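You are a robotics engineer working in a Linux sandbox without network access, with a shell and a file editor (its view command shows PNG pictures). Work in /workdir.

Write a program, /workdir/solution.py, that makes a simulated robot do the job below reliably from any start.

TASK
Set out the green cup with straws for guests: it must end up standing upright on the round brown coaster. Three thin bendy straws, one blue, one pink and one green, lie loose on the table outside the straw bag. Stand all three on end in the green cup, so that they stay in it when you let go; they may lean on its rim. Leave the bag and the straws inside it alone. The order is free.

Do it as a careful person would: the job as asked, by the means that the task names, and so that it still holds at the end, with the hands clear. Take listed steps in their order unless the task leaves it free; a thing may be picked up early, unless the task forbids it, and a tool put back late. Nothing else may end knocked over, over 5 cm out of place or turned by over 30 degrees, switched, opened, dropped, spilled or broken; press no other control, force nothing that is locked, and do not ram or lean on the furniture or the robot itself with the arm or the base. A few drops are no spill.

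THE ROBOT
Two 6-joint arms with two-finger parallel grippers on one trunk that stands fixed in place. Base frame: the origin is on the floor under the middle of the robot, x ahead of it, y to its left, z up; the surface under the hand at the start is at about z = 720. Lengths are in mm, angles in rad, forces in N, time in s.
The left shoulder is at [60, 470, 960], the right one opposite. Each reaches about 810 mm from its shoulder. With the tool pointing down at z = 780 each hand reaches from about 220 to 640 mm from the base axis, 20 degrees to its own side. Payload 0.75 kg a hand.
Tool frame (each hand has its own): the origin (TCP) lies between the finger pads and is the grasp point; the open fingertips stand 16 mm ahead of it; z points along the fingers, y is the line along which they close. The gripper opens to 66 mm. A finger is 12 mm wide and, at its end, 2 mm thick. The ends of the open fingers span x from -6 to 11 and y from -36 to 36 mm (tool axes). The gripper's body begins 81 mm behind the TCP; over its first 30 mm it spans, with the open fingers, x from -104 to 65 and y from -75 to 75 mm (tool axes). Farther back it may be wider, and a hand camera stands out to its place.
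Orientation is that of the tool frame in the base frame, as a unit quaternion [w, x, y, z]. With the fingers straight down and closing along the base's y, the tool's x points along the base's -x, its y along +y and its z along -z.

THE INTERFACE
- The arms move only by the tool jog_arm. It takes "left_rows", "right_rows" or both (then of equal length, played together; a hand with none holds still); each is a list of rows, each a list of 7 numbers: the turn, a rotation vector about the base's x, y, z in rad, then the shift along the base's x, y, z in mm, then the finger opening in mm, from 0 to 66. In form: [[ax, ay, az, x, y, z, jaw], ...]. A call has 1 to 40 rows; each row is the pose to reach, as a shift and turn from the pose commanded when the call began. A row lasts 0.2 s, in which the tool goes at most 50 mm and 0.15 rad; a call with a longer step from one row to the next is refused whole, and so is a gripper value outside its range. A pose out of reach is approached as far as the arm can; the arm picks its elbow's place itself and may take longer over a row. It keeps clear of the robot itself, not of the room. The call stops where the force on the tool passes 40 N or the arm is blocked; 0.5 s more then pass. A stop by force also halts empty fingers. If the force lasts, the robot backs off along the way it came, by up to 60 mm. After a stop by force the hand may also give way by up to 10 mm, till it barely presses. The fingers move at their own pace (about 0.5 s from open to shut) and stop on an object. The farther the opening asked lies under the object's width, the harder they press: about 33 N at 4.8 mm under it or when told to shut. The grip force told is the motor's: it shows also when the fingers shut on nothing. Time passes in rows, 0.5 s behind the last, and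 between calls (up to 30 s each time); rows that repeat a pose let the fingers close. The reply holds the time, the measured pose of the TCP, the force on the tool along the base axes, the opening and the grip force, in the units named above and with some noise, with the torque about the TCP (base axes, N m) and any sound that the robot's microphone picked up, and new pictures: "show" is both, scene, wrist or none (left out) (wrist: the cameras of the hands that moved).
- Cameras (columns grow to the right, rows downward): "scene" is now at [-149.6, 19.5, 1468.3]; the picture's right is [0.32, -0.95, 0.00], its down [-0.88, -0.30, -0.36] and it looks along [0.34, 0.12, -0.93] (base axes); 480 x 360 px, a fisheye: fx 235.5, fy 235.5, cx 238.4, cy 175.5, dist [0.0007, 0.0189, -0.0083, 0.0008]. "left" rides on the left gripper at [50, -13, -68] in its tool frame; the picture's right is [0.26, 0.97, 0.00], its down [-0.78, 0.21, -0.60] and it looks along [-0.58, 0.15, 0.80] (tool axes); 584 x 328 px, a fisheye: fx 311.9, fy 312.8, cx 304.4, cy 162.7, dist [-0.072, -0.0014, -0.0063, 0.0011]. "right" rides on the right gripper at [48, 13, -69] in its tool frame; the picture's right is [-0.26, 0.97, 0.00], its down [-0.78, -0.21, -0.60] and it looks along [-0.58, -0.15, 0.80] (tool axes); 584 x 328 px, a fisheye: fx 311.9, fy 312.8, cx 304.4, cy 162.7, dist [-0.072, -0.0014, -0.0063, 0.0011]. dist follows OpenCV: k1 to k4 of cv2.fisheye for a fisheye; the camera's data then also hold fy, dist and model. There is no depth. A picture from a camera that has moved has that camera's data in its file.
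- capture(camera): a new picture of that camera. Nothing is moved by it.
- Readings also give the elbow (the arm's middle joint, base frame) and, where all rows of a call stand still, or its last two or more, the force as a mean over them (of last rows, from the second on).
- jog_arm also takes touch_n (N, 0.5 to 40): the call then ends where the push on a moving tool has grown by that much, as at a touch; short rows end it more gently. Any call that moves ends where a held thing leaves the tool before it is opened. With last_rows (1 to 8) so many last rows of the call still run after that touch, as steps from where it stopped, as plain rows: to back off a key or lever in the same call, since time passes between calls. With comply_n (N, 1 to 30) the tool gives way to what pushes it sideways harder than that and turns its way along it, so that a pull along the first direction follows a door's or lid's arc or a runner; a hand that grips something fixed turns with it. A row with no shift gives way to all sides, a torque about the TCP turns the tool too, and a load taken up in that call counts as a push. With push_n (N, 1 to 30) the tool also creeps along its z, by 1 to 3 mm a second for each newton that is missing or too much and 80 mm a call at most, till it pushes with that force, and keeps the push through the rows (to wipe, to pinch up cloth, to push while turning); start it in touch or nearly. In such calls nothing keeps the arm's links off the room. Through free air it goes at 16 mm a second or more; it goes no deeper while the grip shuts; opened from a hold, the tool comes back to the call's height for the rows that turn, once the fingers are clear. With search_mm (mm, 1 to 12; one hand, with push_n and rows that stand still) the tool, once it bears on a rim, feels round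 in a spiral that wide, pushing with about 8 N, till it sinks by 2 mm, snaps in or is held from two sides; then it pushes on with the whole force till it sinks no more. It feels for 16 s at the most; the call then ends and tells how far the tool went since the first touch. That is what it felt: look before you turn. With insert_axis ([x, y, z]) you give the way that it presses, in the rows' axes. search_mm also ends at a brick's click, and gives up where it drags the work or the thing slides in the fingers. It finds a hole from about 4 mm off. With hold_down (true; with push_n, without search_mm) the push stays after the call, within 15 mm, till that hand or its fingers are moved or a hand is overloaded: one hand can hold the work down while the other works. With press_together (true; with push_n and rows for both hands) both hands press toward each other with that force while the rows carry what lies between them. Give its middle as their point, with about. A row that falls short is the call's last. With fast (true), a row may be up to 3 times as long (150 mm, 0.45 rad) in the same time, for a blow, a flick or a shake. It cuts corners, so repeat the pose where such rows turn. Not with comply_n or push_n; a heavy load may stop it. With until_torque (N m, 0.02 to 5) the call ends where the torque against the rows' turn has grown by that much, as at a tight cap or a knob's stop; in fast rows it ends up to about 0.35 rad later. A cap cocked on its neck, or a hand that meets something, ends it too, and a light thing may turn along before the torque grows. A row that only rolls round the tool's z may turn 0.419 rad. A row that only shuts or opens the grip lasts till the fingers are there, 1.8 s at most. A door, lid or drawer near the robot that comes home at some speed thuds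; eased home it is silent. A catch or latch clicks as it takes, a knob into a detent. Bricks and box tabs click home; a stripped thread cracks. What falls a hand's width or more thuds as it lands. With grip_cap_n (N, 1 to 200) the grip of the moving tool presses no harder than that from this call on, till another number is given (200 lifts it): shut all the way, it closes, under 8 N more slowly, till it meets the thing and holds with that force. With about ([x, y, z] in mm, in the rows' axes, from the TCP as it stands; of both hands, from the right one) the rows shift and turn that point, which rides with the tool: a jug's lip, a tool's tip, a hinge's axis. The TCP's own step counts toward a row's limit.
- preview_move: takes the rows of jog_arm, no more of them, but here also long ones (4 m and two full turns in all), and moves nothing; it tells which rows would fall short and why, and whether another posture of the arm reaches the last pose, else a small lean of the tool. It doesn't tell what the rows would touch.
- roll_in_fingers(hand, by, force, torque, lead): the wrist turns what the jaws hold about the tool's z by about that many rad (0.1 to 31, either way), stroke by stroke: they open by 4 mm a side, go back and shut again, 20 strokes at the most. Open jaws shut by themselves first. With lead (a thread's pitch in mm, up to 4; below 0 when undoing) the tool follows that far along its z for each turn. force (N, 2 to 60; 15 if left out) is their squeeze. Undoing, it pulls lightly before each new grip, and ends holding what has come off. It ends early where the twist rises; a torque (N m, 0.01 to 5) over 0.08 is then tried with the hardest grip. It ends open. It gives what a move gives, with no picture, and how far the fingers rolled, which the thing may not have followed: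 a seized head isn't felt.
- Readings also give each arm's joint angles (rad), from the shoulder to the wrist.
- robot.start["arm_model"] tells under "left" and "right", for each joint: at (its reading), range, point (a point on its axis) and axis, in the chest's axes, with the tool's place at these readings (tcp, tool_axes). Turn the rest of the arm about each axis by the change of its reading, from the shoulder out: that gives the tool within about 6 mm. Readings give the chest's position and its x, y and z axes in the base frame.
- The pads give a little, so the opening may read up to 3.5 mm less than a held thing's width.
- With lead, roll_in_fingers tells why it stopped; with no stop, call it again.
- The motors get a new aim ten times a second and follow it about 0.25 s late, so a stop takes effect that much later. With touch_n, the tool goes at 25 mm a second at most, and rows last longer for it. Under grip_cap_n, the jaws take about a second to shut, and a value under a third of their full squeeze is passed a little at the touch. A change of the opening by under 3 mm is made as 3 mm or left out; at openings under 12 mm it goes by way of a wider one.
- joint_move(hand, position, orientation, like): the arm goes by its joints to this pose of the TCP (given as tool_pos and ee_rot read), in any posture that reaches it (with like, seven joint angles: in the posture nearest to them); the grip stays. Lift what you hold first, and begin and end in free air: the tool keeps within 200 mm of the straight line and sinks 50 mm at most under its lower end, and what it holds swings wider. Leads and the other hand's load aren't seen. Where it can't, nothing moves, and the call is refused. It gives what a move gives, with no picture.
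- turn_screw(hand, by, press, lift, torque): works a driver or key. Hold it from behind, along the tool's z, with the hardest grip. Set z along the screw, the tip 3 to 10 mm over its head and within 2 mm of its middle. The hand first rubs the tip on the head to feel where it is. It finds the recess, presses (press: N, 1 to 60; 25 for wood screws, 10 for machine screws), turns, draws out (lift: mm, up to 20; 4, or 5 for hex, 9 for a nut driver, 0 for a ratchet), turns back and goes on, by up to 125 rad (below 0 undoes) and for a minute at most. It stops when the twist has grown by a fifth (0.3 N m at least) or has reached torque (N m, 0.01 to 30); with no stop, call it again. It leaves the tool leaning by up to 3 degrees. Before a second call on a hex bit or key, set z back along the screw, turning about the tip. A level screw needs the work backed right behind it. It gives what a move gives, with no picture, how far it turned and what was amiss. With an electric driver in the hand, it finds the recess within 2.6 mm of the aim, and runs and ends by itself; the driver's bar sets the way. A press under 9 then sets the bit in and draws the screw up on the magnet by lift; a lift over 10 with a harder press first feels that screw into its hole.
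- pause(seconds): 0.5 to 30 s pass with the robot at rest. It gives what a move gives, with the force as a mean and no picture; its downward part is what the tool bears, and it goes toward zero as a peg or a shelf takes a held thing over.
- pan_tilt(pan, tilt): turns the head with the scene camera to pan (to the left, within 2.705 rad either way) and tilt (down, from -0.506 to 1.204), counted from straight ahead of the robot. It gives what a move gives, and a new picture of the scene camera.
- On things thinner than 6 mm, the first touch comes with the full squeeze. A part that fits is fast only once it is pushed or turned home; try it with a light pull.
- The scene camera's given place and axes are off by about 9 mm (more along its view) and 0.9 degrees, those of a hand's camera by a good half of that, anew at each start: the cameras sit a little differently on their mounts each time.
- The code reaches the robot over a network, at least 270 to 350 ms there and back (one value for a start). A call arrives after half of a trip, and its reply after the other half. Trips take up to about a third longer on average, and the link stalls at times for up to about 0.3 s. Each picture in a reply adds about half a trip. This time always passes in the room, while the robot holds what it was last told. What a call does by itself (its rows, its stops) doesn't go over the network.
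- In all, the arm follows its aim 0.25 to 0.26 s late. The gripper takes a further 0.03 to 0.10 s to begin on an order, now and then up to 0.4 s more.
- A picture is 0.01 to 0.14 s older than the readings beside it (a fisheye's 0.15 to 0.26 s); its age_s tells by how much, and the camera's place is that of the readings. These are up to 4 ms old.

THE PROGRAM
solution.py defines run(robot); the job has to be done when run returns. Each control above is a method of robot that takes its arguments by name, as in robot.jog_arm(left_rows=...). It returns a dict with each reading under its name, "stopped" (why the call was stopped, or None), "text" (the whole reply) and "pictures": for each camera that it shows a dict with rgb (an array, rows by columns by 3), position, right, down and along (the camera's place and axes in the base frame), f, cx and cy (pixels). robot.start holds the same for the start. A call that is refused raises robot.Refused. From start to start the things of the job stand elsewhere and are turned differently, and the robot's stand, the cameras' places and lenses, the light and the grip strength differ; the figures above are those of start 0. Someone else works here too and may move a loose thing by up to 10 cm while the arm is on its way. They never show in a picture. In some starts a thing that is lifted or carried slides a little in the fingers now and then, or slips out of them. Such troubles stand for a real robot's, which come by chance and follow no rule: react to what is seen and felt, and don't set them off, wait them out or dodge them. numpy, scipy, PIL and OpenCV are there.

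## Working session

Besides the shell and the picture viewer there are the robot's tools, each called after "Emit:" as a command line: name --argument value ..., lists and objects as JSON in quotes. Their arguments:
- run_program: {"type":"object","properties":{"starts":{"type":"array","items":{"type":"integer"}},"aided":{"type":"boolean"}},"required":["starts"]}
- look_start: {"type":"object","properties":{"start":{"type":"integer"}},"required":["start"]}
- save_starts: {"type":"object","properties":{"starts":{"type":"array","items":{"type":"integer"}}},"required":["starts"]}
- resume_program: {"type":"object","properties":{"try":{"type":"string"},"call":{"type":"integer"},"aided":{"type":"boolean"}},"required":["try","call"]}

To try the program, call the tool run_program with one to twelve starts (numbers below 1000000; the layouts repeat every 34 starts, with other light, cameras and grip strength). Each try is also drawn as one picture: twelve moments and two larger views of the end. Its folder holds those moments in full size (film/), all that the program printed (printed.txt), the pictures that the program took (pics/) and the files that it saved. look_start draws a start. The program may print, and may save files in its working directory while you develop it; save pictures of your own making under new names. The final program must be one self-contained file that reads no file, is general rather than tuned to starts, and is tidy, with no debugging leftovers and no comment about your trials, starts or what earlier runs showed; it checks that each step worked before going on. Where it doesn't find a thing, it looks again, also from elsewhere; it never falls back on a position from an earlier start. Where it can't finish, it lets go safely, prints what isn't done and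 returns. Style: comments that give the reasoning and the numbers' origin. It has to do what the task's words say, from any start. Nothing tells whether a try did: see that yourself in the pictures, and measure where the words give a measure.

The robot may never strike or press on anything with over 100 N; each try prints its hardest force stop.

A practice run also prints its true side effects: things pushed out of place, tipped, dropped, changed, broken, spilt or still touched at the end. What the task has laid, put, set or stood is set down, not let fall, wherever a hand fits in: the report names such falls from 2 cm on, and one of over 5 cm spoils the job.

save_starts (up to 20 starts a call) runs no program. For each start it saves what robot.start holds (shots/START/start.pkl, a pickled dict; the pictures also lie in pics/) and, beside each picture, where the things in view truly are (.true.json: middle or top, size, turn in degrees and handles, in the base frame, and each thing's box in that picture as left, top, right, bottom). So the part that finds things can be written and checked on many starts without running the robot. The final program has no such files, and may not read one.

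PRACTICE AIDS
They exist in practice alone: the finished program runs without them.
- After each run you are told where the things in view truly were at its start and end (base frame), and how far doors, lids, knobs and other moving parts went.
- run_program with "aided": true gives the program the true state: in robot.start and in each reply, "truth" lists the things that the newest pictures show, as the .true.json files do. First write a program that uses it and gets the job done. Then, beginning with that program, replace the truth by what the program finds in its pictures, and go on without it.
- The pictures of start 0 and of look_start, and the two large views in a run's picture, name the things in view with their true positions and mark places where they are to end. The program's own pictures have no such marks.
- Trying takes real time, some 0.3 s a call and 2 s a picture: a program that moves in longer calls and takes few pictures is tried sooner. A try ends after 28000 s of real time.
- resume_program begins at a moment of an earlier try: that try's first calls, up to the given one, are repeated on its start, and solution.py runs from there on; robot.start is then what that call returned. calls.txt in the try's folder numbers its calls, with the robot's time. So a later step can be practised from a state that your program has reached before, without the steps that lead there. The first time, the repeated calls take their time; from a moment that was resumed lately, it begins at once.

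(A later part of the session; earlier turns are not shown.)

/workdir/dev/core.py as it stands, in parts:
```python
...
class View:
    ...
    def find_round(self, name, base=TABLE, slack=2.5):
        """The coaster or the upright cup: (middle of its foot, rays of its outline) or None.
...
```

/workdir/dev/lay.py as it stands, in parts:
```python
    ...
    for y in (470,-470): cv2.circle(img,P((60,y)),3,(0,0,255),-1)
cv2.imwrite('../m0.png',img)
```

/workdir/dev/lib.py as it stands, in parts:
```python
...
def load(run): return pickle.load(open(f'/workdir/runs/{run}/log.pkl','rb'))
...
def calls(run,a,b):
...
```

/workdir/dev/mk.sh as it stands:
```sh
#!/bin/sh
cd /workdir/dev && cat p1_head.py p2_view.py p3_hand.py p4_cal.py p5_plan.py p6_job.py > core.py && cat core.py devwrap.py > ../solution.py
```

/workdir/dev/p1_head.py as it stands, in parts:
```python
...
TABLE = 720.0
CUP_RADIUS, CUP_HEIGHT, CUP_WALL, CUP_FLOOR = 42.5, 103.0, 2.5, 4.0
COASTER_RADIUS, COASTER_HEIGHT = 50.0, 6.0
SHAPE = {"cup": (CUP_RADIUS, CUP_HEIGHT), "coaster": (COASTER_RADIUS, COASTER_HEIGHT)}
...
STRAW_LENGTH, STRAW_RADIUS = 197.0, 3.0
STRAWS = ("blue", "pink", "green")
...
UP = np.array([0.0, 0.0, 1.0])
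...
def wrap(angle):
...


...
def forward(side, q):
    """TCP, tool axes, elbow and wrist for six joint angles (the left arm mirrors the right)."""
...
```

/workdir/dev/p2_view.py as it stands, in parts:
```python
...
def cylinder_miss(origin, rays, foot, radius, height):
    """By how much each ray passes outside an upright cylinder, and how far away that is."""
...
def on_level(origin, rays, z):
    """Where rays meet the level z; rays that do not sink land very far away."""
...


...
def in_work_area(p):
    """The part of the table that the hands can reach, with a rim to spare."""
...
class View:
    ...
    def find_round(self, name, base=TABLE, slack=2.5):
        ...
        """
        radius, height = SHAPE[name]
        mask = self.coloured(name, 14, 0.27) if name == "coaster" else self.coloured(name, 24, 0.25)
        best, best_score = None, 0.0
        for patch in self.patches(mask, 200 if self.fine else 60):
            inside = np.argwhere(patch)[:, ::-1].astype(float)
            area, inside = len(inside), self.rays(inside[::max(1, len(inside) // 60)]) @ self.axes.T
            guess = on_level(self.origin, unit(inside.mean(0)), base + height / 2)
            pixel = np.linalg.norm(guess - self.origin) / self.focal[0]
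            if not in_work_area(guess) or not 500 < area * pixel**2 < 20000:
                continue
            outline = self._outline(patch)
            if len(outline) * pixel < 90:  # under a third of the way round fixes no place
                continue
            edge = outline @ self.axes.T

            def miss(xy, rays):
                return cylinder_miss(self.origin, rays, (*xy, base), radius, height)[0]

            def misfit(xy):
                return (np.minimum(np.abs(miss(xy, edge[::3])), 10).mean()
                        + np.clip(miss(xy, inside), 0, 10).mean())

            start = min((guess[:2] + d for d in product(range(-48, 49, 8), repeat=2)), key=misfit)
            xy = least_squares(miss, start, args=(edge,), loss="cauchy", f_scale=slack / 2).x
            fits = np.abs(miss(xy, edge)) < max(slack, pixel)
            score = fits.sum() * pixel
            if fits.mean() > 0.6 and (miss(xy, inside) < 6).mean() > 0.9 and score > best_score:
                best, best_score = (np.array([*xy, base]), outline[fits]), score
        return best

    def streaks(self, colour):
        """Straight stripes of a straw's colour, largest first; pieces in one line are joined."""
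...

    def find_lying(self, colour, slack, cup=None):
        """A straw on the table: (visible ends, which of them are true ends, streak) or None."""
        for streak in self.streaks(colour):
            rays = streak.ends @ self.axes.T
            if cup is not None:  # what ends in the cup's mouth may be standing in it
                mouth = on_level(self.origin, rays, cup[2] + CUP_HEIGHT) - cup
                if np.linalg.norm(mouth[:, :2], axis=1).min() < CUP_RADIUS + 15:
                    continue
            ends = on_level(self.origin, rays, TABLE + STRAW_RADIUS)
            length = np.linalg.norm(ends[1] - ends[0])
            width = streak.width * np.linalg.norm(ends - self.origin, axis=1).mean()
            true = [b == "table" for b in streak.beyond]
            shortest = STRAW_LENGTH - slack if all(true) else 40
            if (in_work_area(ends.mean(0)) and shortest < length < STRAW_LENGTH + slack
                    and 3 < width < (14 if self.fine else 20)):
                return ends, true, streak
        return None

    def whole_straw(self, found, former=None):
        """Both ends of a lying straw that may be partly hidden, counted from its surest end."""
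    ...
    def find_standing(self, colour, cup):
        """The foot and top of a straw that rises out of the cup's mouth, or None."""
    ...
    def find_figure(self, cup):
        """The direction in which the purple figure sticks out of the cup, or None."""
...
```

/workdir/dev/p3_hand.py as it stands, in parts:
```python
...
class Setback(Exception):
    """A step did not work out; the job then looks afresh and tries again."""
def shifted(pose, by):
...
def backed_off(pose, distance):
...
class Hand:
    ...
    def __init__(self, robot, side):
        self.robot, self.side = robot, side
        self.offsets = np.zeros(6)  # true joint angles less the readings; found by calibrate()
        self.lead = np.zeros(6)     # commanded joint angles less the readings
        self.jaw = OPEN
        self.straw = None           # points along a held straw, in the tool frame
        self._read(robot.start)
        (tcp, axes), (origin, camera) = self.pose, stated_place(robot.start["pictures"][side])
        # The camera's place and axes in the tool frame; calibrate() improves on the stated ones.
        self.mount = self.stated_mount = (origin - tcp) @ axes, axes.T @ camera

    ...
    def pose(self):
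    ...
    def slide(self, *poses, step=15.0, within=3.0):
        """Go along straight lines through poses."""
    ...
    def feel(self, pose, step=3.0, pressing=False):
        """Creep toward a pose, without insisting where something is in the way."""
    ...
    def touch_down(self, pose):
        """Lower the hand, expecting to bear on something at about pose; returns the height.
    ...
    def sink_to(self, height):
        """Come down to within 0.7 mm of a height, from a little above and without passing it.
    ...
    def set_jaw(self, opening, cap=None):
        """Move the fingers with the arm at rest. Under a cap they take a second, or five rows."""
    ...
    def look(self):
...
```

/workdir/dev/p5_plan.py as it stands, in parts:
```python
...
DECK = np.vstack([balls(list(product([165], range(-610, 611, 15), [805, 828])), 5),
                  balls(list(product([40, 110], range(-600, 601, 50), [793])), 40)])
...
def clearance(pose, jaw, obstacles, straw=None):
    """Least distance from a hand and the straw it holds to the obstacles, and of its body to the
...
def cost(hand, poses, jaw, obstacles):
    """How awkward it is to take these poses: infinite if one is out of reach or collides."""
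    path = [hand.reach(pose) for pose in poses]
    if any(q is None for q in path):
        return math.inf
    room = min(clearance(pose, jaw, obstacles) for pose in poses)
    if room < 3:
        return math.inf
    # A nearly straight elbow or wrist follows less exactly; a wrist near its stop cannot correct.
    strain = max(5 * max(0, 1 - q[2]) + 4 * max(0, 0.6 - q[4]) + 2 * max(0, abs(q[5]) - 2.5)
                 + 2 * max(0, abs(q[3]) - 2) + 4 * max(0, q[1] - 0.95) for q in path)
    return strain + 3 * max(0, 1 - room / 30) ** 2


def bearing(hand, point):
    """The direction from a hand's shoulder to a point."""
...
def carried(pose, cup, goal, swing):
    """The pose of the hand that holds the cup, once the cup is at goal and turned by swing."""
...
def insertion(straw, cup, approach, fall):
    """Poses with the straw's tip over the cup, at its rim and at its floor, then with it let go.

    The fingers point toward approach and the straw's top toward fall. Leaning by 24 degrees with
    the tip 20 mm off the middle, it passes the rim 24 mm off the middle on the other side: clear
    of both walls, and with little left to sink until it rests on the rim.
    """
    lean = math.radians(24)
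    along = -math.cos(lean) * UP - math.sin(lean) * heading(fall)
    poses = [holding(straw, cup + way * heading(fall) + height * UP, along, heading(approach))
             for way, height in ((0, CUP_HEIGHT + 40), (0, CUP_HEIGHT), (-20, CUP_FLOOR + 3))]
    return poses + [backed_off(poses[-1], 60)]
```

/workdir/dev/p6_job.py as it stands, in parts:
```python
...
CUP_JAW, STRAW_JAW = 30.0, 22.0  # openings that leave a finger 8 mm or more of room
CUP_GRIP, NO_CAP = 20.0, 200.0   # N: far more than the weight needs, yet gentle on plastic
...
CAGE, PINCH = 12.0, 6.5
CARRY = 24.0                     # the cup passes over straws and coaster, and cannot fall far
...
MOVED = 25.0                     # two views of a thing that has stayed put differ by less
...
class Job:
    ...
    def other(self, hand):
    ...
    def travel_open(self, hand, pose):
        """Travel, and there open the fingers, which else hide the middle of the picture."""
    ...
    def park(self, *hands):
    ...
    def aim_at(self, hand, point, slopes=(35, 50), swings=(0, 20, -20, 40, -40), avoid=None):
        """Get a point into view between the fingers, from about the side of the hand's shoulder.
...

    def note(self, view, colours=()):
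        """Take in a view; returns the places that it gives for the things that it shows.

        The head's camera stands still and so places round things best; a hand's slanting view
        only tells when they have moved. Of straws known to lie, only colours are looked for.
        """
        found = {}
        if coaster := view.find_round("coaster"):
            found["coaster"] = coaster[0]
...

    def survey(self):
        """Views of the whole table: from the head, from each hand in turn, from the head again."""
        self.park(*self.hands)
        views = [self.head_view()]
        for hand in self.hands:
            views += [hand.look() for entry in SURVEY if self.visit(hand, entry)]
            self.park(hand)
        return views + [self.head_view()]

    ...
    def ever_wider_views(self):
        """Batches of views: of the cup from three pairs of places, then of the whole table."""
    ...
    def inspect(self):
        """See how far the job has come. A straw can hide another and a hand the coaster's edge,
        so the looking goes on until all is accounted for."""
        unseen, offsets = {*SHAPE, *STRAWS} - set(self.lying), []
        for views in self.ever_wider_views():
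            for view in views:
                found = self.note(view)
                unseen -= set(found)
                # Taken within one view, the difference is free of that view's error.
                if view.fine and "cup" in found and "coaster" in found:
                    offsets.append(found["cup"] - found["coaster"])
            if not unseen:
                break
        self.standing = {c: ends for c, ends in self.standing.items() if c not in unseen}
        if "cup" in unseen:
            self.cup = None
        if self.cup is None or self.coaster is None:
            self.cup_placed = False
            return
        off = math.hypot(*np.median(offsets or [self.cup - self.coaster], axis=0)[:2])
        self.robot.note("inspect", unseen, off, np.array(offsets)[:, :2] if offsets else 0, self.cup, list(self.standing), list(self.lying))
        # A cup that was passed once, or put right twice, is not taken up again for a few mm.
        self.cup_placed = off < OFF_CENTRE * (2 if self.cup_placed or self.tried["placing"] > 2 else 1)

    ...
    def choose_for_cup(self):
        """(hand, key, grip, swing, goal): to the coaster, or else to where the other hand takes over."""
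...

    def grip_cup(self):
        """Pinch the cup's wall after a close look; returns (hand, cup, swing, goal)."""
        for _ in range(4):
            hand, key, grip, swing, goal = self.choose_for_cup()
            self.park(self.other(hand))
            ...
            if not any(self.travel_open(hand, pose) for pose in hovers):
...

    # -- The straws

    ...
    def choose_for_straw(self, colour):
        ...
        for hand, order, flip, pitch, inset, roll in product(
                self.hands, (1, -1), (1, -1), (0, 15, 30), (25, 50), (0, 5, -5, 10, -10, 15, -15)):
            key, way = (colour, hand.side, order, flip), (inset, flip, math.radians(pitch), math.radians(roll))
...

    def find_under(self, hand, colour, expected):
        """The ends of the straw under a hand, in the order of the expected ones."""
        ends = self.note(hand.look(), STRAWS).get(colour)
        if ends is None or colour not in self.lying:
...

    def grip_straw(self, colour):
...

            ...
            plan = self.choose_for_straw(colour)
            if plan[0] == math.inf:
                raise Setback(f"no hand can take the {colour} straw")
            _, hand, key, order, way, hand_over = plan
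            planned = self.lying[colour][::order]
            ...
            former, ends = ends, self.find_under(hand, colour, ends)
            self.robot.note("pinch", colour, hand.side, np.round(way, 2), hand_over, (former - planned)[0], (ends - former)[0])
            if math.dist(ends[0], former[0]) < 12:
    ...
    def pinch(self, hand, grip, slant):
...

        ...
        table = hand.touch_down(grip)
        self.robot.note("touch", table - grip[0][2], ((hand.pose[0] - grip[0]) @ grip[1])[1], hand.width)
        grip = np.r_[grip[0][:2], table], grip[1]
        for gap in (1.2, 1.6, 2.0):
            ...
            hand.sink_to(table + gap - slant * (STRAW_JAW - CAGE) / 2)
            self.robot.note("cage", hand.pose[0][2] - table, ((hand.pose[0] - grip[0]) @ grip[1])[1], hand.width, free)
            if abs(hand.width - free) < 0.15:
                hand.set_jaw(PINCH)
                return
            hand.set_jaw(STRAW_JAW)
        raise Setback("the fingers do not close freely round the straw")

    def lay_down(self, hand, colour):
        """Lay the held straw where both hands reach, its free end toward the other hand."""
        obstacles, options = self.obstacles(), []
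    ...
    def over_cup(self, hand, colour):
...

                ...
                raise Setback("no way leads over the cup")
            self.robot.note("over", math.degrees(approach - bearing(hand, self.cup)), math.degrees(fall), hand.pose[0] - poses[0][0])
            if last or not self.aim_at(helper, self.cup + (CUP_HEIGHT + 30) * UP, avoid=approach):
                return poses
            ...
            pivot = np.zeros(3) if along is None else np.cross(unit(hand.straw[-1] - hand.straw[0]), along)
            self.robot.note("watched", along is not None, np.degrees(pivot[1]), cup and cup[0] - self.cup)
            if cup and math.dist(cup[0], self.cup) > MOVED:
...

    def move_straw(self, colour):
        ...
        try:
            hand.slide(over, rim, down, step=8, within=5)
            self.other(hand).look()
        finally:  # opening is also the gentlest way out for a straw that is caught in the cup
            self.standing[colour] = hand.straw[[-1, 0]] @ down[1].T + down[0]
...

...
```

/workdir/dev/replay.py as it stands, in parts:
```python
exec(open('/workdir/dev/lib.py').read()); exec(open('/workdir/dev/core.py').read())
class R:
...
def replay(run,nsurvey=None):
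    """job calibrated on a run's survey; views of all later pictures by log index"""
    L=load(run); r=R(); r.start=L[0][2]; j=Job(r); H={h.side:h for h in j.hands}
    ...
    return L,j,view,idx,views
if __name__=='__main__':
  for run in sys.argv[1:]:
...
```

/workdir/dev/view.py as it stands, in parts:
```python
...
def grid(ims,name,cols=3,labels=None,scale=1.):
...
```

View /workdir/m0.png

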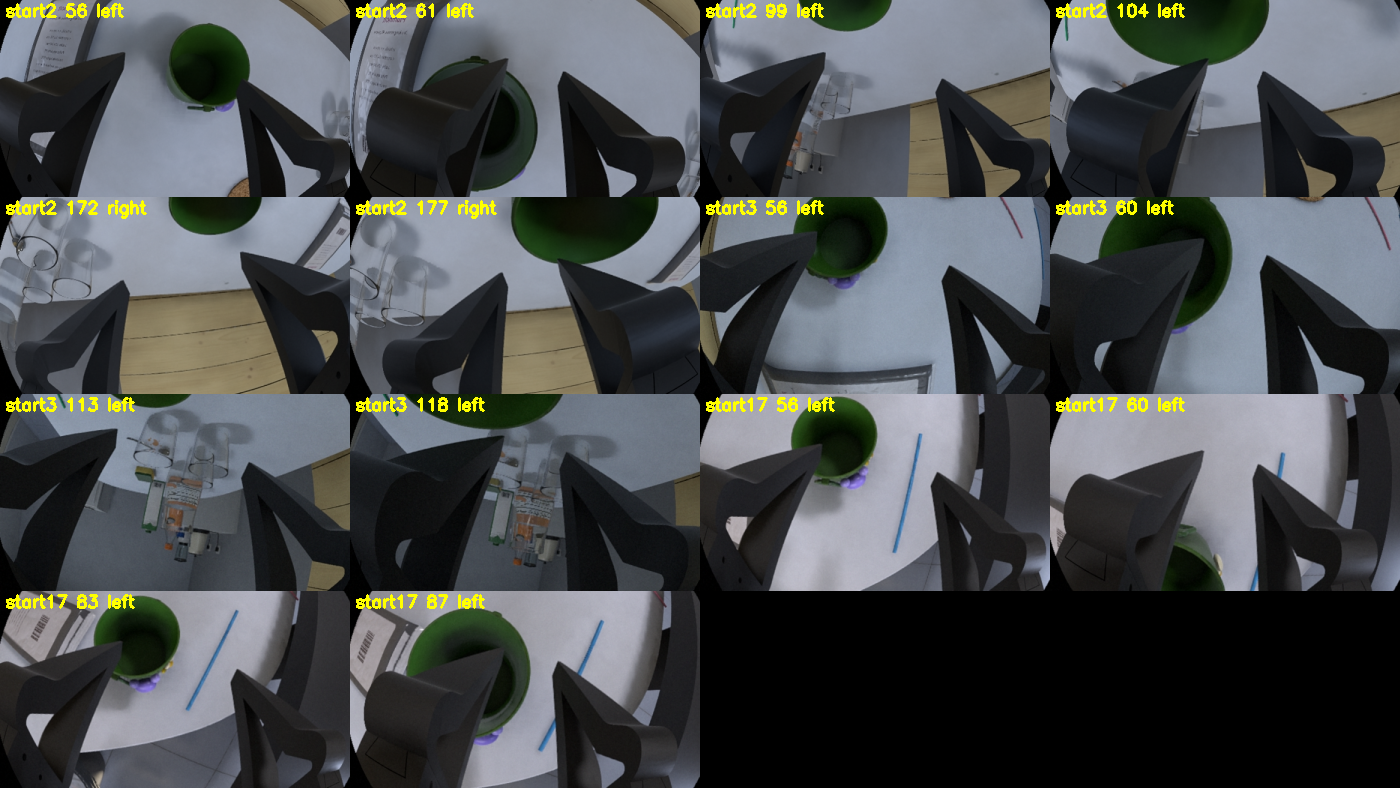

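```bash
cd /workdir/dev; cat > q.py <<'E'
exec(open('/workdir/dev/replay.py').read().split("if __name__")[0].replace("exec(open('/workdir/dev/core.py').read())","exec(open('/workdir/dev/core.py').read().replace('< 20000','< 60000'))"))
for run in ['025_start2','025_start3','025_start17']:
    L,j,view,idx,views=replay(run)
    for i,(n,k,r) in enumerate(L):
        if n=='note' and k[0]=='at rim':
            caps=[j for j in range(i) if L[j][0]=='capture'][-2:]
            for c in caps:
                v=view(c); o=[]
                for base in (720,726):
                    f=v.find_round('cup',base); o.append(None if f is None else (f[0].round(1),len(f[1])))
                print(run,c,o)
E
python3 q.py
```

```text
025_start2 56 [(array([694.3, 151.9, 720. ]), 227), (array([690.8, 154.1, 726. ]), 223)]
025_start2 61 [None, None]
025_start2 99 [(array([496.4,  72.4, 720. ]), 142), (array([494.4,  79.4, 726. ]), 158)]
025_start2 104 [(array([496.8,  67.8, 720. ]), 178), (array([494.6,  79.1, 726. ]), 253)]
025_start2 172 [(array([515.3, -13.7, 720. ]), 136), (array([508.5, -16.1, 726. ]), 187)]
025_start2 177 [None, (array([508.5, -16. , 726. ]), 278)]
025_start3 56 [(array([609.4, 277.7, 720. ]), 126), (array([609.5, 279.3, 726. ]), 188)]
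025_start3 60 [(array([609.8, 276.5, 720. ]), 213), (array([609.9, 277.5, 726. ]), 311)]
025_start3 113 [(array([611. ,  68.1, 720. ]), 114), (array([606.1,  74.6, 726. ]), 114)]
025_start3 118 [(array([612.7,  63.7, 720. ]), 173), (array([606.5,  73. , 726. ]), 251)]
025_start17 56 [(array([405.9, 199.8, 720. ]), 247), (array([404.7, 203.3, 726. ]), 263)]
025_start17 60 [None, None]
025_start17 83 [(array([390.4, 286.1, 720. ]), 255), (array([388.5, 289.4, 726. ]), 246)]
025_start17 87 [(array([390.3, 285.9, 720. ]), 365), (array([388.9, 288.7, 726. ]), 389)]
```

```bash
cd /workdir/dev; cat > q.py <<'E'
exec(open('/workdir/dev/replay.py').read().split("if __name__")[0])
ims=[];lab=[]
for run in ['025_start2','025_start3','025_start17']:
    L,j,view,idx,views=replay(run)
    for i,(n,k,r) in enumerate(L):
        if n=='note' and k[0]=='watched':
            a=[c for c in idx if c<i][-1]; b=[c for c in idx if c>i][0]
            o=[]
            for c in (a,b):
                v=view(c); f=v.find_round('cup',726); o.append(None if f is None else f[0].round(1))
            print(run,a,b,o)
            if run=='025_start2':
                for c in (a,b):
                    for cam,p in L[c][2]['pictures'].items(): ims.append(p['rgb']); lab.append(f'{c} {cam}')
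grid(ims,'../m0.png',2,lab,1)
calls('025_start2',290,308)
E
python3 q.py
```

```text
025_start2 239 244 [array([490.9,   2.3, 726. ]), array([490.7,   2.5, 726. ])]
025_start2 289 295 [array([490.4,   3.7, 726. ]), array([489.,   3., 726.])]
025_start2 342 347 [array([488.9,   0.2, 726. ]), array([486.5,  -6.1, 726. ])]
025_start3 188 192 [array([601.3,  69.3, 726. ]), array([600.6,  69.9, 726. ])]
025_start3 236 241 [array([599.4,  66.4, 726. ]), array([600.2,  67.3, 726. ])]
025_start3 299 304 [array([597.1,  68.6, 726. ]), array([599.6,  67.7, 726. ])]
025_start17 155 159 [array([ 453.4, -110.6,  726. ]), array([ 450.8, -106.8,  726. ])]
025_start17 203 208 [array([ 454.8, -105.8,  726. ]), array([ 454.7, -105.6,  726. ])]
290 note watched
291 l 19 [ -17.7  -10.7 -151.1    6.5] {} -> 551.5 [516.0, 40.6, 911.8] F [2.3, -0.2, 4.9] w 6.1 0.7 
292 l 5 [  4.   -1.8 -10.5   6.5] {} -> 553.4 [517.4, 39.3, 897.6] F [-15.3, 7.7, 5.3] w 6.1 0.4 
293 l 3 [ 2.7 -1.1  4.8  6.5] {} -> 554.8 [519.7, 38.2, 900.8] F [-15.9, 7.6, 3.3] w 6.1 0.8 
294 pause {'seconds': 0.5}
295 capture {'camera': 'right'}
296 l 1 [ 0.  0.  0. 22.] {} -> 557.8 [519.9, 38.0, 900.4] F [-14.0, 8.0, 4.7] w 22.3 0.1 
297 l 9 [-14.3  53.   43.1  22. ] {} -> 560.5 [507.9, 88.6, 924.9] F [17.0, -10.0, -7.8] w 22.3 0.2 
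298 l 14 [-184.4   92.4   57.    22. ] {} -> 564.1 [325.5, 180.6, 996.8] F [11.5, -10.6, -1.0] w 22.3 0.2 
299 l 6 [ -0.9  -0.6 -19.4  22. ] {} -> 566.2 [322.7, 182.1, 989.8] F [0.7, -0.6, 7.0] w 22.3 0.0 
300 l 1 [ 0.  0.  0. 66.] {} -> 567.4 [322.2, 181.8, 989.4] F [-1.6, -0.4, 6.1] w 65.8 0.0 
301 r 3 [ -1.5  -1.2 -45.7  66. ] {} -> 568.9 [324.5, -178.5, 985.8] F [-0.8, 1.1, 7.0] w 65.8 0.0 
302 pause {'seconds': 0.5}
303 capture {'camera': 'left'}
304 pause {'seconds': 0.5}
305 capture {'camera': 'right'}
306 capture {'camera': 'scene'}
307 note inspect
```

View /workdir/m0.png

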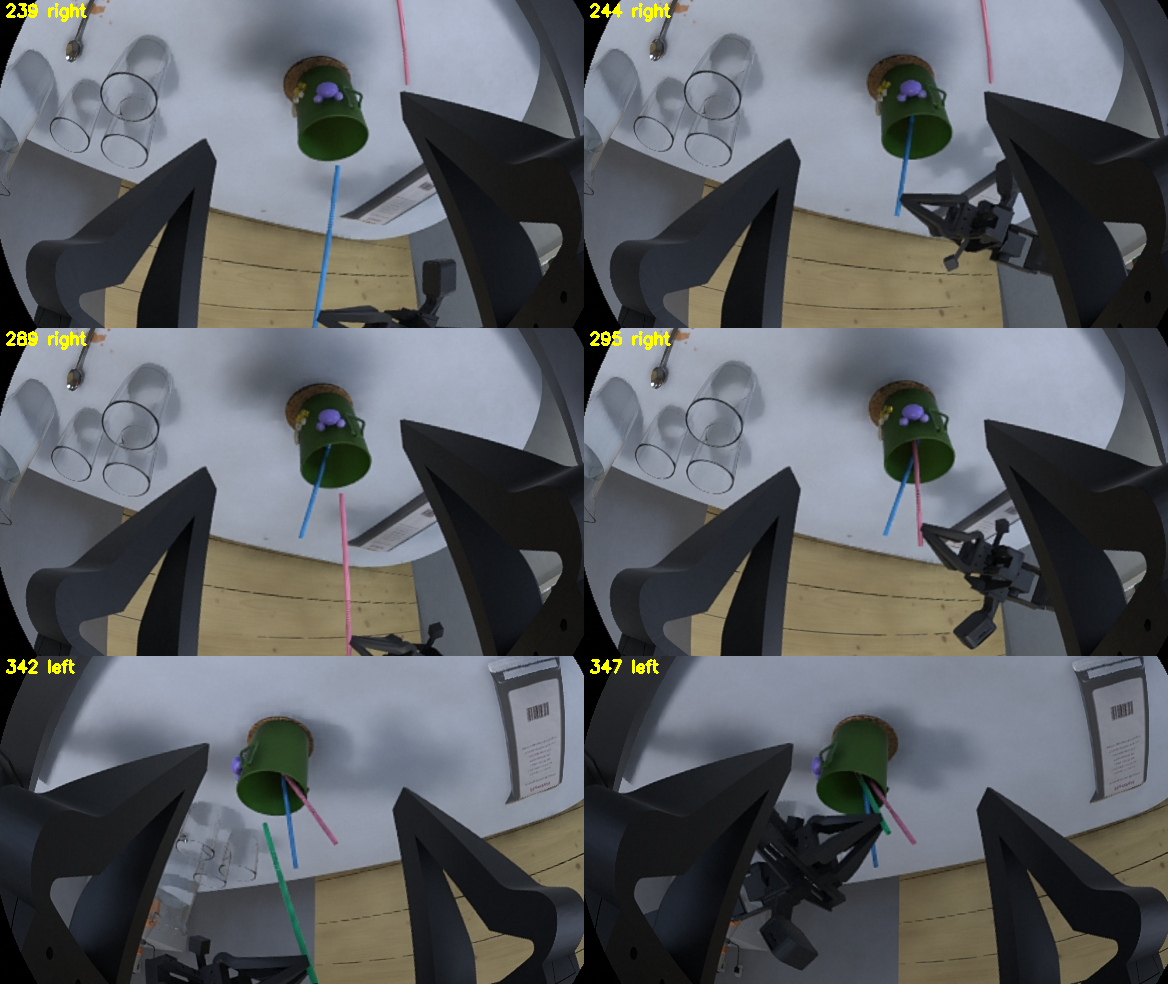

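```bash
cd /workdir/dev; mkdir -p old/v25; cp p?_*.py old/v25/; python3 - <<'E'
import re
def sub(f,a,b,n=1):
    s=open(f).read(); assert s.count(a)==n,(f,a,s.count(a)); open(f,'w').write(s.replace(a,b))

# ---- view: free height in close views, lying streaks in line with the mouth
sub('p2_view.py','''            pixel = np.linalg.norm(guess - self.origin) / self.focal[0]
            if not in_work_area(guess) or not 500 < area * pixel**2 < 20000:
                continue
''','''            distance = np.linalg.norm(guess - self.origin)
            pixel, close = distance / self.focal[0], distance < 300
            if not in_work_area(guess) or not 500 < area * pixel**2 < (50000 if close else 20000):
                continue
''')
sub('p2_view.py','''            def miss(xy, rays):
                return cylinder_miss(self.origin, rays, (*xy, base), radius, height)[0]

            def misfit(xy):
                return (np.minimum(np.abs(miss(xy, edge[::3])), 10).mean()
                        + np.clip(miss(xy, inside), 0, 10).mean())

            start = min((guess[:2] + d for d in product(range(-48, 49, 8), repeat=2)), key=misfit)
            xy = least_squares(miss, start, args=(edge,), loss="cauchy", f_scale=slack / 2).x
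            fits = np.abs(miss(xy, edge)) < max(slack, pixel)
            score = fits.sum() * pixel
            if fits.mean() > 0.6 and (miss(xy, inside) < 6).mean() > 0.9 and score > best_score:
                best, best_score = (np.array([*xy, base]), outline[fits]), score
        return best
''','''            def miss(foot, rays):
                return cylinder_miss(self.origin, rays, foot, radius, height)[0]

            def misfit(foot):
                return (np.minimum(np.abs(miss(foot, edge[::3])), 10).mean()
                        + np.clip(miss(foot, inside), 0, 10).mean())

            # From close by, a few mm of error in the camera's height change the outline's size;
            # there the height is fitted too, else it is tied to the base.
            tie = np.full(len(edge), 0.05 if close else 5.0)
            foot = min((np.r_[guess[:2] + d, base] for d in product(range(-48, 49, 8), repeat=2)),
                       key=misfit)
            foot = least_squares(lambda f: np.r_[miss(f, edge), tie * (f[2] - base)], foot,
                                 loss="cauchy", f_scale=slack / 2).x
            fits = np.abs(miss(foot, edge)) < max(slack, pixel)
            score = fits.sum() * pixel
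            if (fits.mean() > 0.6 and (miss(foot, inside) < 6).mean() > 0.9
                    and abs(foot[2] - base) < 18 and score > best_score):
                best, best_score = (np.r_[foot[:2], base], outline[fits]), score
                self.fitted = foot
        return best
''')
sub('p2_view.py','''    def find_lying(self, colour, slack, cup=None):
        """A straw on the table: (visible ends, which of them are true ends, streak) or None."""
        for streak in self.streaks(colour):
            rays = streak.ends @ self.axes.T
            if cup is not None:  # what ends in the cup's mouth may be standing in it
                mouth = on_level(self.origin, rays, cup[2] + CUP_HEIGHT) - cup
                if np.linalg.norm(mouth[:, :2], axis=1).min() < CUP_RADIUS + 15:
                    continue
            ends = on_level(self.origin, rays, TABLE + STRAW_RADIUS)
''','''    def find_lying(self, colour, slack, cup=None):
        """A straw on the table: (visible ends, which of them are true ends, streak) or None.

        Given a cup that the straw may be standing in, what points into its mouth is left out.
        """
        for streak in self.streaks(colour):
            rays = streak.ends @ self.axes.T
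            if cup is not None:
                mouth = cup + CUP_HEIGHT * UP - self.origin
                if (abs(mouth @ self.axes @ streak.normal) < CUP_RADIUS + 10
                        and np.linalg.norm(np.cross(mouth, rays), axis=1).max() < 0.75 * STRAW_LENGTH):
                    continue
            ends = on_level(self.origin, rays, TABLE + STRAW_RADIUS)
''')

# ---- plan: deck in the readings' frame, insertion
sub('p3_hand.py','''        self.straw = None           # points along a held straw, in the tool frame
''','''        self.straw = None           # points along a held straw, in the tool frame
        self.deck_margin = 10.0     # how near the controller lets the hand come to the deck
''')
sub('p5_plan.py','''    room = min(clearance(pose, jaw, obstacles) for pose in poses)
    if room < 3:
''','''    room = min(clearance(pose, jaw, obstacles) for pose in poses)
    # The controller keeps the hand off the deck, but goes by the readings, not by the true angles.
    read = [forward(hand.side, q - hand.offsets)[:2] for q in path]
    if room < 3 or any(clearance(pose, jaw, DECK) < hand.deck_margin for pose in read):
''')
sub('p5_plan.py','''    The fingers point toward approach and the straw's top toward fall. Leaning by 24 degrees with
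    the tip 20 mm off the middle, it passes the rim 24 mm off the middle on the other side: clear
    of both walls, and with little left to sink until it rests on the rim.
    """
    lean = math.radians(24)''','''    The fingers point toward approach and the straw's top toward fall. Leaning by 25 degrees with
    the tip 18 mm off the middle, it passes the rim 26 mm off the middle on the other side: clear
    of both walls, and with little left to sink until it rests on the rim. The tip stays just off
    the floor, where it would push the light cup aside.
    """
    lean = math.radians(25)''')
sub('p5_plan.py','(-20, CUP_FLOOR + 3))]','(-18, CUP_FLOOR + 5))]')

# ---- job
s=open('p6_job.py').read()
a=s.index('    def note(self, view'); b=s.index('    def survey(self):')
s=s[:a]+'''    def note(self, view, colours):
        """Take in a view; returns the places that it gives for cup, coaster and these straws.

        The head's camera stands still and so places round things best; a hand's slanting view
        only tells when they have moved.
        """
        found = {}
        if coaster := view.find_round("coaster"):
            found["coaster"] = coaster[0]
            if self.coaster is None or not view.fine or math.dist(coaster[0], self.coaster) > MOVED:
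                self.coaster = coaster[0]
        cup = view.find_round("cup", TABLE + COASTER_HEIGHT)
        if not cup or self.coaster is None or math.dist(cup[0], self.coaster) > COASTER_RADIUS:
            cup = view.find_round("cup")
        if cup:
            found["cup"] = cup[0]
            if self.cup is None or math.dist(cup[0], self.cup) > MOVED:
                self.cup, self.figure, self.cup_placed = cup[0], None, False
            elif not view.fine:
                self.cup = cup[0]
            if view.fine and (figure := view.find_figure(cup[0])) is not None:
                self.figure = figure
        for colour in colours:
            may_stand_in = None if colour in self.lying else found.get("cup", self.cup)
            if cup and view.fine and (ends := view.find_standing(colour, cup[0])) is not None:
                found[colour] = self.standing[colour] = ends - cup[0] + self.cup
                self.lying.pop(colour, None)
            elif lying := view.find_lying(colour, 12, may_stand_in):
                found[colour] = self.lying[colour] = view.whole_straw(lying, self.lying.get(colour))
                self.standing.pop(colour, None)
        return found

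'''+s[b:]
s=s.replace('''        unseen, offsets = {*SHAPE, *STRAWS} - set(self.lying), []
        for views in self.ever_wider_views():
            for view in views:
                found = self.note(view)
                unseen -= set(found)
''','''        sought = [colour for colour in STRAWS if colour not in self.lying]
        unseen, offsets = {*SHAPE, *sought}, []
        for views in self.ever_wider_views():
            for view in views:
                found = self.note(view, [c for c in sought if c in unseen or c in self.lying])
                unseen -= set(found)
''')
s=s.replace('''        self.robot.note("inspect", unseen, off, np.array(offsets)[:, :2] if offsets else 0, self.cup, list(self.standing), list(self.lying))
''','''        self.robot.note("inspect", *unseen, off, len(offsets), self.cup[:2], len(self.standing), len(self.lying))
''')
a=s.index('    def grip_cup(self):'); b=s.index('    # -- The straws')
s=s[:a]+'''    def straddle_wall(self):
        """Get one finger inside the cup and one outside, after a look from above and a last one
        from just over the rim. Returns (hand, swing, goal)."""
        for _ in range(4):
            hand, key, grip, swing, goal = self.choose_for_cup()
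            self.park(self.other(hand))
            hovers = [shifted(backed_off(grip, back), up * UP) for back, up in ((110, 0), (50, 30), (0, 50))]
            if not any(self.travel_open(hand, pose) for pose in hovers):
                self.tried[key] += 3
                continue
            planned, figure = self.cup, self.figure
            cup = self.note(hand.look(), ()).get("cup", planned)
            same_figure = self.figure is None or (figure is not None and abs(wrap(self.figure - figure)) < 0.3)
            if math.dist(cup, planned) < MOVED and same_figure:
                break
        else:
            raise Setback("the hand did not get above the cup")
        self.tried[key] += 0.5
        hand.set_jaw(CUP_JAW)
        hand.slide(shifted(grip, cup - planned + 45 * UP), shifted(grip, cup - planned + 34 * UP), within=5)
        former, cup = cup, self.note(hand.look(), ()).get("cup")
        if cup is None or math.dist(cup, former) > 15:
            raise Setback("the cup is not under the hand any more")
        self.cup, grip = cup, shifted(grip, cup - planned)
        hand.slide(shifted(grip, 32 * UP), step=4)
        hand.feel(grip)
        self.robot.note("rim", hand.side[0], (former - planned)[:2], (cup - former)[:2], (hand.pose[0] - grip[0]) @ grip[1])
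        if hand.pose[0][2] > grip[0][2] + 8:
            raise Setback("the fingers did not pass the cup's rim")
        return hand, swing, goal

    def carry_cup(self, hand, goal, swing, height):
        """Pinch the wall, carry the cup low over the table to goal, set it down and open."""
        hand.set_jaw(0, CUP_GRIP)
        if not 1.5 < hand.width < 12:
            raise Setback("the fingers missed the cup's wall")
        cup, grip = self.cup, hand.pose
        end = carried(grip, cup, goal, swing)
        try:
            hand.slide(shifted(grip, height * UP), step=6)
            hand.slide(shifted(end, height * UP), step=10, within=5)
            hand.slide(shifted(end, 12 * UP), step=4, within=2)
            self.cup, self.figure = goal, None if self.figure is None else self.figure + swing
        except (Setback, self.robot.Refused):
            # Whatever went wrong, a cup that is still held is set down where it is.
            end = np.r_[hand.pose[0][:2], grip[0][2] + TABLE - cup[2]], hand.pose[1]
            self.cup, self.figure = np.r_[(end[0] + end[1] @ ((cup - grip[0]) @ grip[1]))[:2], TABLE], None
            raise
        finally:
            if hand.width > 1.5:
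                hand.touch_down(shifted(end, -2 * UP))
            self.robot.note("down", hand.width, hand.pose[0] - end[0])
            hand.set_jaw(CUP_JAW, NO_CAP)

    def move_cup(self):
        """Set the cup on the coaster, or within reach of the hand that can."""
        hand, swing, goal = self.straddle_wall()
        helper, self.cup_placed = self.other(hand), False
        self.carry_cup(hand, goal, swing, CARRY)
        # A held cup hangs a little askew, so the centring goes by the cup as it stands free. The
        # fingers stay round the wall meanwhile, ready to shift it.
        if goal[2] > TABLE:
            self.tried["placing"] += 1
            for _ in range(2):
                if not self.aim_at(helper, self.cup + 40 * UP):
                    break
                view = helper.look()
                cup, coaster = view.find_round("cup", goal[2]), view.find_round("coaster")
                shift = (coaster[0] - cup[0]) * (1, 1, 0) if cup and coaster else np.zeros(3)
                self.robot.note("centre", bool(cup), bool(coaster), shift[:2])
                if not 4 < np.linalg.norm(shift) < MOVED:
                    break
                self.cup = goal - shift
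                self.carry_cup(hand, goal, 0.0, 12.0)
        hand.slide(shifted(hand.pose, 50 * UP), step=8, within=8)

'''+s[b:]
s=s.replace("(25, 50), (0, 5, -5, 10, -10, 15, -15)):","(25, 50), range(-24, 25, 4)):")
s=s.replace('''        ends = self.note(hand.look(), STRAWS).get(colour)''','''        ends = self.note(hand.look(), list(self.lying)).get(colour)''')
s=s.replace('''            if plan[0] == math.inf:
                raise Setback(f"no hand can take the {colour} straw")''','''            if plan[0] == math.inf:
                del self.lying[colour]  # it may have been seen wrongly, so it is looked for anew
                raise Setback(f"no hand can take the {colour} straw")''')
s=s.replace('''self.robot.note("pinch", colour, hand.side, np.round(way, 2), hand_over, (former - planned)[0], (ends - former)[0])''','''self.robot.note("pinch", colour, hand.side[0], way[0], np.degrees(way[2:]), "HAND" * hand_over, (ends - former)[0, :2])''')
s=s.replace('''        self.robot.note("touch", table - grip[0][2], ((hand.pose[0] - grip[0]) @ grip[1])[1], hand.width)
''','''        self.robot.note("touch", table - grip[0][2])
        if table > grip[0][2] + 12:  # the calibration is good to a third of that
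            hand.deck_margin += 4 * (clearance(grip, STRAW_JAW, DECK) < 40)
            raise Setback("the fingers do not get down to the table")
''')
s=s.replace('''            self.robot.note("cage", hand.pose[0][2] - table, ((hand.pose[0] - grip[0]) @ grip[1])[1], hand.width, free)
            if abs(hand.width - free) < 0.15:
                hand.set_jaw(PINCH)
                return
''','''            if abs(hand.width - free) < 0.15:
                hand.set_jaw(PINCH)
                if slant > 0.1:
                    hand.sink_to(table + 0.5 - slant * (STRAW_JAW - PINCH) / 2)
                self.robot.note("held", hand.pose[0][2] - table, ((hand.pose[0] - grip[0]) @ grip[1])[1], hand.width, hand.force)
                return
            self.robot.note("RUB", hand.width, free)
''')
s=s.replace('''            self.robot.note("over", math.degrees(approach - bearing(hand, self.cup)), math.degrees(fall), hand.pose[0] - poses[0][0])
''','')
s=s.replace('''self.robot.note("watched", along is not None, np.degrees(pivot[1]), cup and cup[0] - self.cup)''','''self.robot.note("over", math.degrees(fall), along is not None, np.degrees(pivot[1]), cup and (cup[0] - self.cup)[:2])''')
s=s.replace('''            hand.slide(over, rim, down, step=8, within=5)
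            self.other(hand).look()
''','''            hand.slide(over, rim, shifted(down, 6 * UP), step=8, within=10)
            hand.sink_to(down[0][2] + 1)
''')
open('p6_job.py','w').write(s)
E
./mk.sh; cat > q.py <<'E'
exec(open('/workdir/dev/replay.py').read().split("if __name__")[0])
for run in ['025_start2','025_start3','025_start17']:
    L,j,view,idx,views=replay(run)
    for i,(n,k,r) in enumerate(L):
        if n=='note' and k[0]=='at rim':
            caps=[j for j in range(i) if L[j][0]=='capture'][-2:]
            for c in caps:
                v=view(c); o=[]
                for base in (720,726):
                    f=v.find_round('cup',base); o.append(None if f is None else (v.fitted.round(1),len(f[1])))
                print(run,c,o)
E
python3 q.py
```

```text
025_start2 56 [(array([692.2, 153.3, 723.7]), 227), (array([691.4, 153.8, 725. ]), 226)]
025_start2 61 [None, None]
025_start2 99 [(array([493.8,  81.3, 727.6]), 164), (array([493.2,  83. , 729.1]), 165)]
025_start2 104 [(array([494.4,  80.4, 726.7]), 265), (array([494.3,  81. , 727. ]), 272)]
025_start2 172 [(array([503.5, -17.9, 730.4]), 187), (array([503. , -18.1, 730.8]), 187)]
025_start2 177 [(array([504.4, -17.6, 728.4]), 288), (array([504.3, -17.6, 728.5]), 288)]
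025_start3 56 [(array([609.3, 279.6, 727.2]), 195), (array([609.2, 279.7, 727.5]), 196)]
025_start3 60 [(array([610. , 277.3, 725.5]), 311), (array([610. , 277.4, 725.6]), 311)]
025_start3 113 [(array([606.1,  74.6, 726. ]), 114), (array([603.5,  77.8, 729. ]), 114)]
025_start3 118 [(array([602.4,  79.1, 729.8]), 258), (array([602.2,  79.5, 730. ]), 258)]
025_start17 56 [(array([404.6, 203.5, 726.2]), 263), (array([404.5, 203.7, 726.6]), 265)]
025_start17 60 [None, None]
025_start17 83 [(array([388.6, 289. , 725.4]), 248), (array([388.5, 289.3, 725.9]), 246)]
025_start17 87 [(array([389.2, 288. , 724.5]), 389), (array([389.2, 288.1, 724.7]), 389)]
```

```bash
cd /workdir/dev; python3 - <<'E'
import json
for t in json.load(open('/workdir/shots/0/pics/000_scene.true.json'))['things']: print(t)
E
sed -i '/self.fitted = foot/d' p2_view.py; ./mk.sh; python3 t_plan.py 17 16 4 30 18 7 19
```

```text
{'name': 'green straw cup', 'centre': [542.0, 290.0, 772.0], 'size': [91.0, 103.0, 103.0], 'yaw': 172.0, 'tilt': 0, 'foot_top_z': [720.0, 823.0], 'box': [217, 50, 241, 81]}
{'name': 'coaster', 'centre': [505.0, 38.0, 723.0], 'size': [100.0, 100.0, 6.0], 'yaw': -45.0, 'tilt': 0, 'foot_top_z': [720.0, 726.0], 'box': [274, 86, 298, 106]}
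{'name': 'short bendy straw', 'centre': [315.0, 69.0, 723.0], 'size': [197.0, 6.0, 6.0], 'yaw': -62.0, 'tilt': 0, 'foot_top_z': [721.0, 726.0], 'box': [240, 125, 292, 135]}
{'name': 'green cup', 'top': [542.0, 298.0, 724.0], 'size': [57.0, 57.0], 'yaw': 172.0}
{'name': 'short bendy straw', 'centre': [465.0, -227.0, 723.0], 'size': [197.0, 6.0, 6.0], 'yaw': 124.0, 'tilt': 0, 'foot_top_z': [721.0, 726.0], 'box': [325, 115, 366, 130]}
{'name': 'short bendy straw', 'centre': [540.0, -153.0, 723.0], 'size': [197.0, 6.0, 6.0], 'yaw': -45.0, 'tilt': 0, 'foot_top_z': [721.0, 726.0], 'box': [313, 98, 339, 112]}
{'name': 'far loop of the green cup', 'centre': [505.0, 268.0, 793.0], 'moves': 'turns', 'axis': [-0.62, 0.79, 0.0], 'pivot': [505.0, 269.0, 808.0], 'now': 0.0, 'shut_open': [0.0, 160.0]}
{'name': 'straw bag', 'centre': [440.0, 485.0, 731.0], 'corners': [[511.0, 648.0, 725.0], [263.0, 421.0, 726.0], [366.0, 319.0, 726.0], [614.0, 546.0, 724.0]], 'top_z': 746.0, 'box': [153, 53, 210, 118]}
17 l tilt 40 sw 0  | 1.5r i25 p0 r0 c0.4 sw30 f30 | 2.7l i25 p30 r0 c1.3 sw-15 f60 | 5.0r i25 p15 r-12 c0.3 sw15 f0 | 11s
16 l tilt 10 sw 0 RELAY | 0.9r i25 p0 r0 c0.3 sw30 f30 | 3.4l i25 p30 r0 c2.0 sw-15 f90 | 4.7r i25 p15 r-12 c0.2 sw15 f-30 | 5s
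4 l tilt 40 sw -45  | 1.4l i25 p0 r0 c0.3 sw-30 f-30 | 2.1l i25 p15 r-4 c0.3 sw-15 f0 | 2.9r i25 p30 r0 c1.5 sw15 f-60 | 6s
30 l tilt 30 sw -15  | 0.9r i25 p15 r0 c0.1 sw15 f0 | 2.1l i25 p0 r0 c1.5 sw-30 f-90 | 3.8r i25 p30 r4 c1.3 sw15 f-30 | 6s
18 l tilt 40 sw -30  | 1.3l i25 p0 r0 c0.4 sw-30 f-30 | 1.6l i25 p15 r0 c0.3 sw-15 f0 | 2.6l i25 p15 r-4 c0.8 sw-15 f30 | 7s
7 l tilt 10 sw 0  | 0.9l i25 p15 r0 c0.1 sw-15 f0 | 1.8l i25 p30 r0 c0.5 sw-15 f30 | 3.6l i25 p15 r-8 c0.7 sw-30 f-60 | 8s
19 l tilt 40 sw 60  | 1.2r i25 p15 r0 c0.1 sw15 f0 | 1.6r i25 p15 r0 c0.8 sw30 f60 | 3.2l i25 p15 r0 c2.4 sw-45 f-150 | 6s
```

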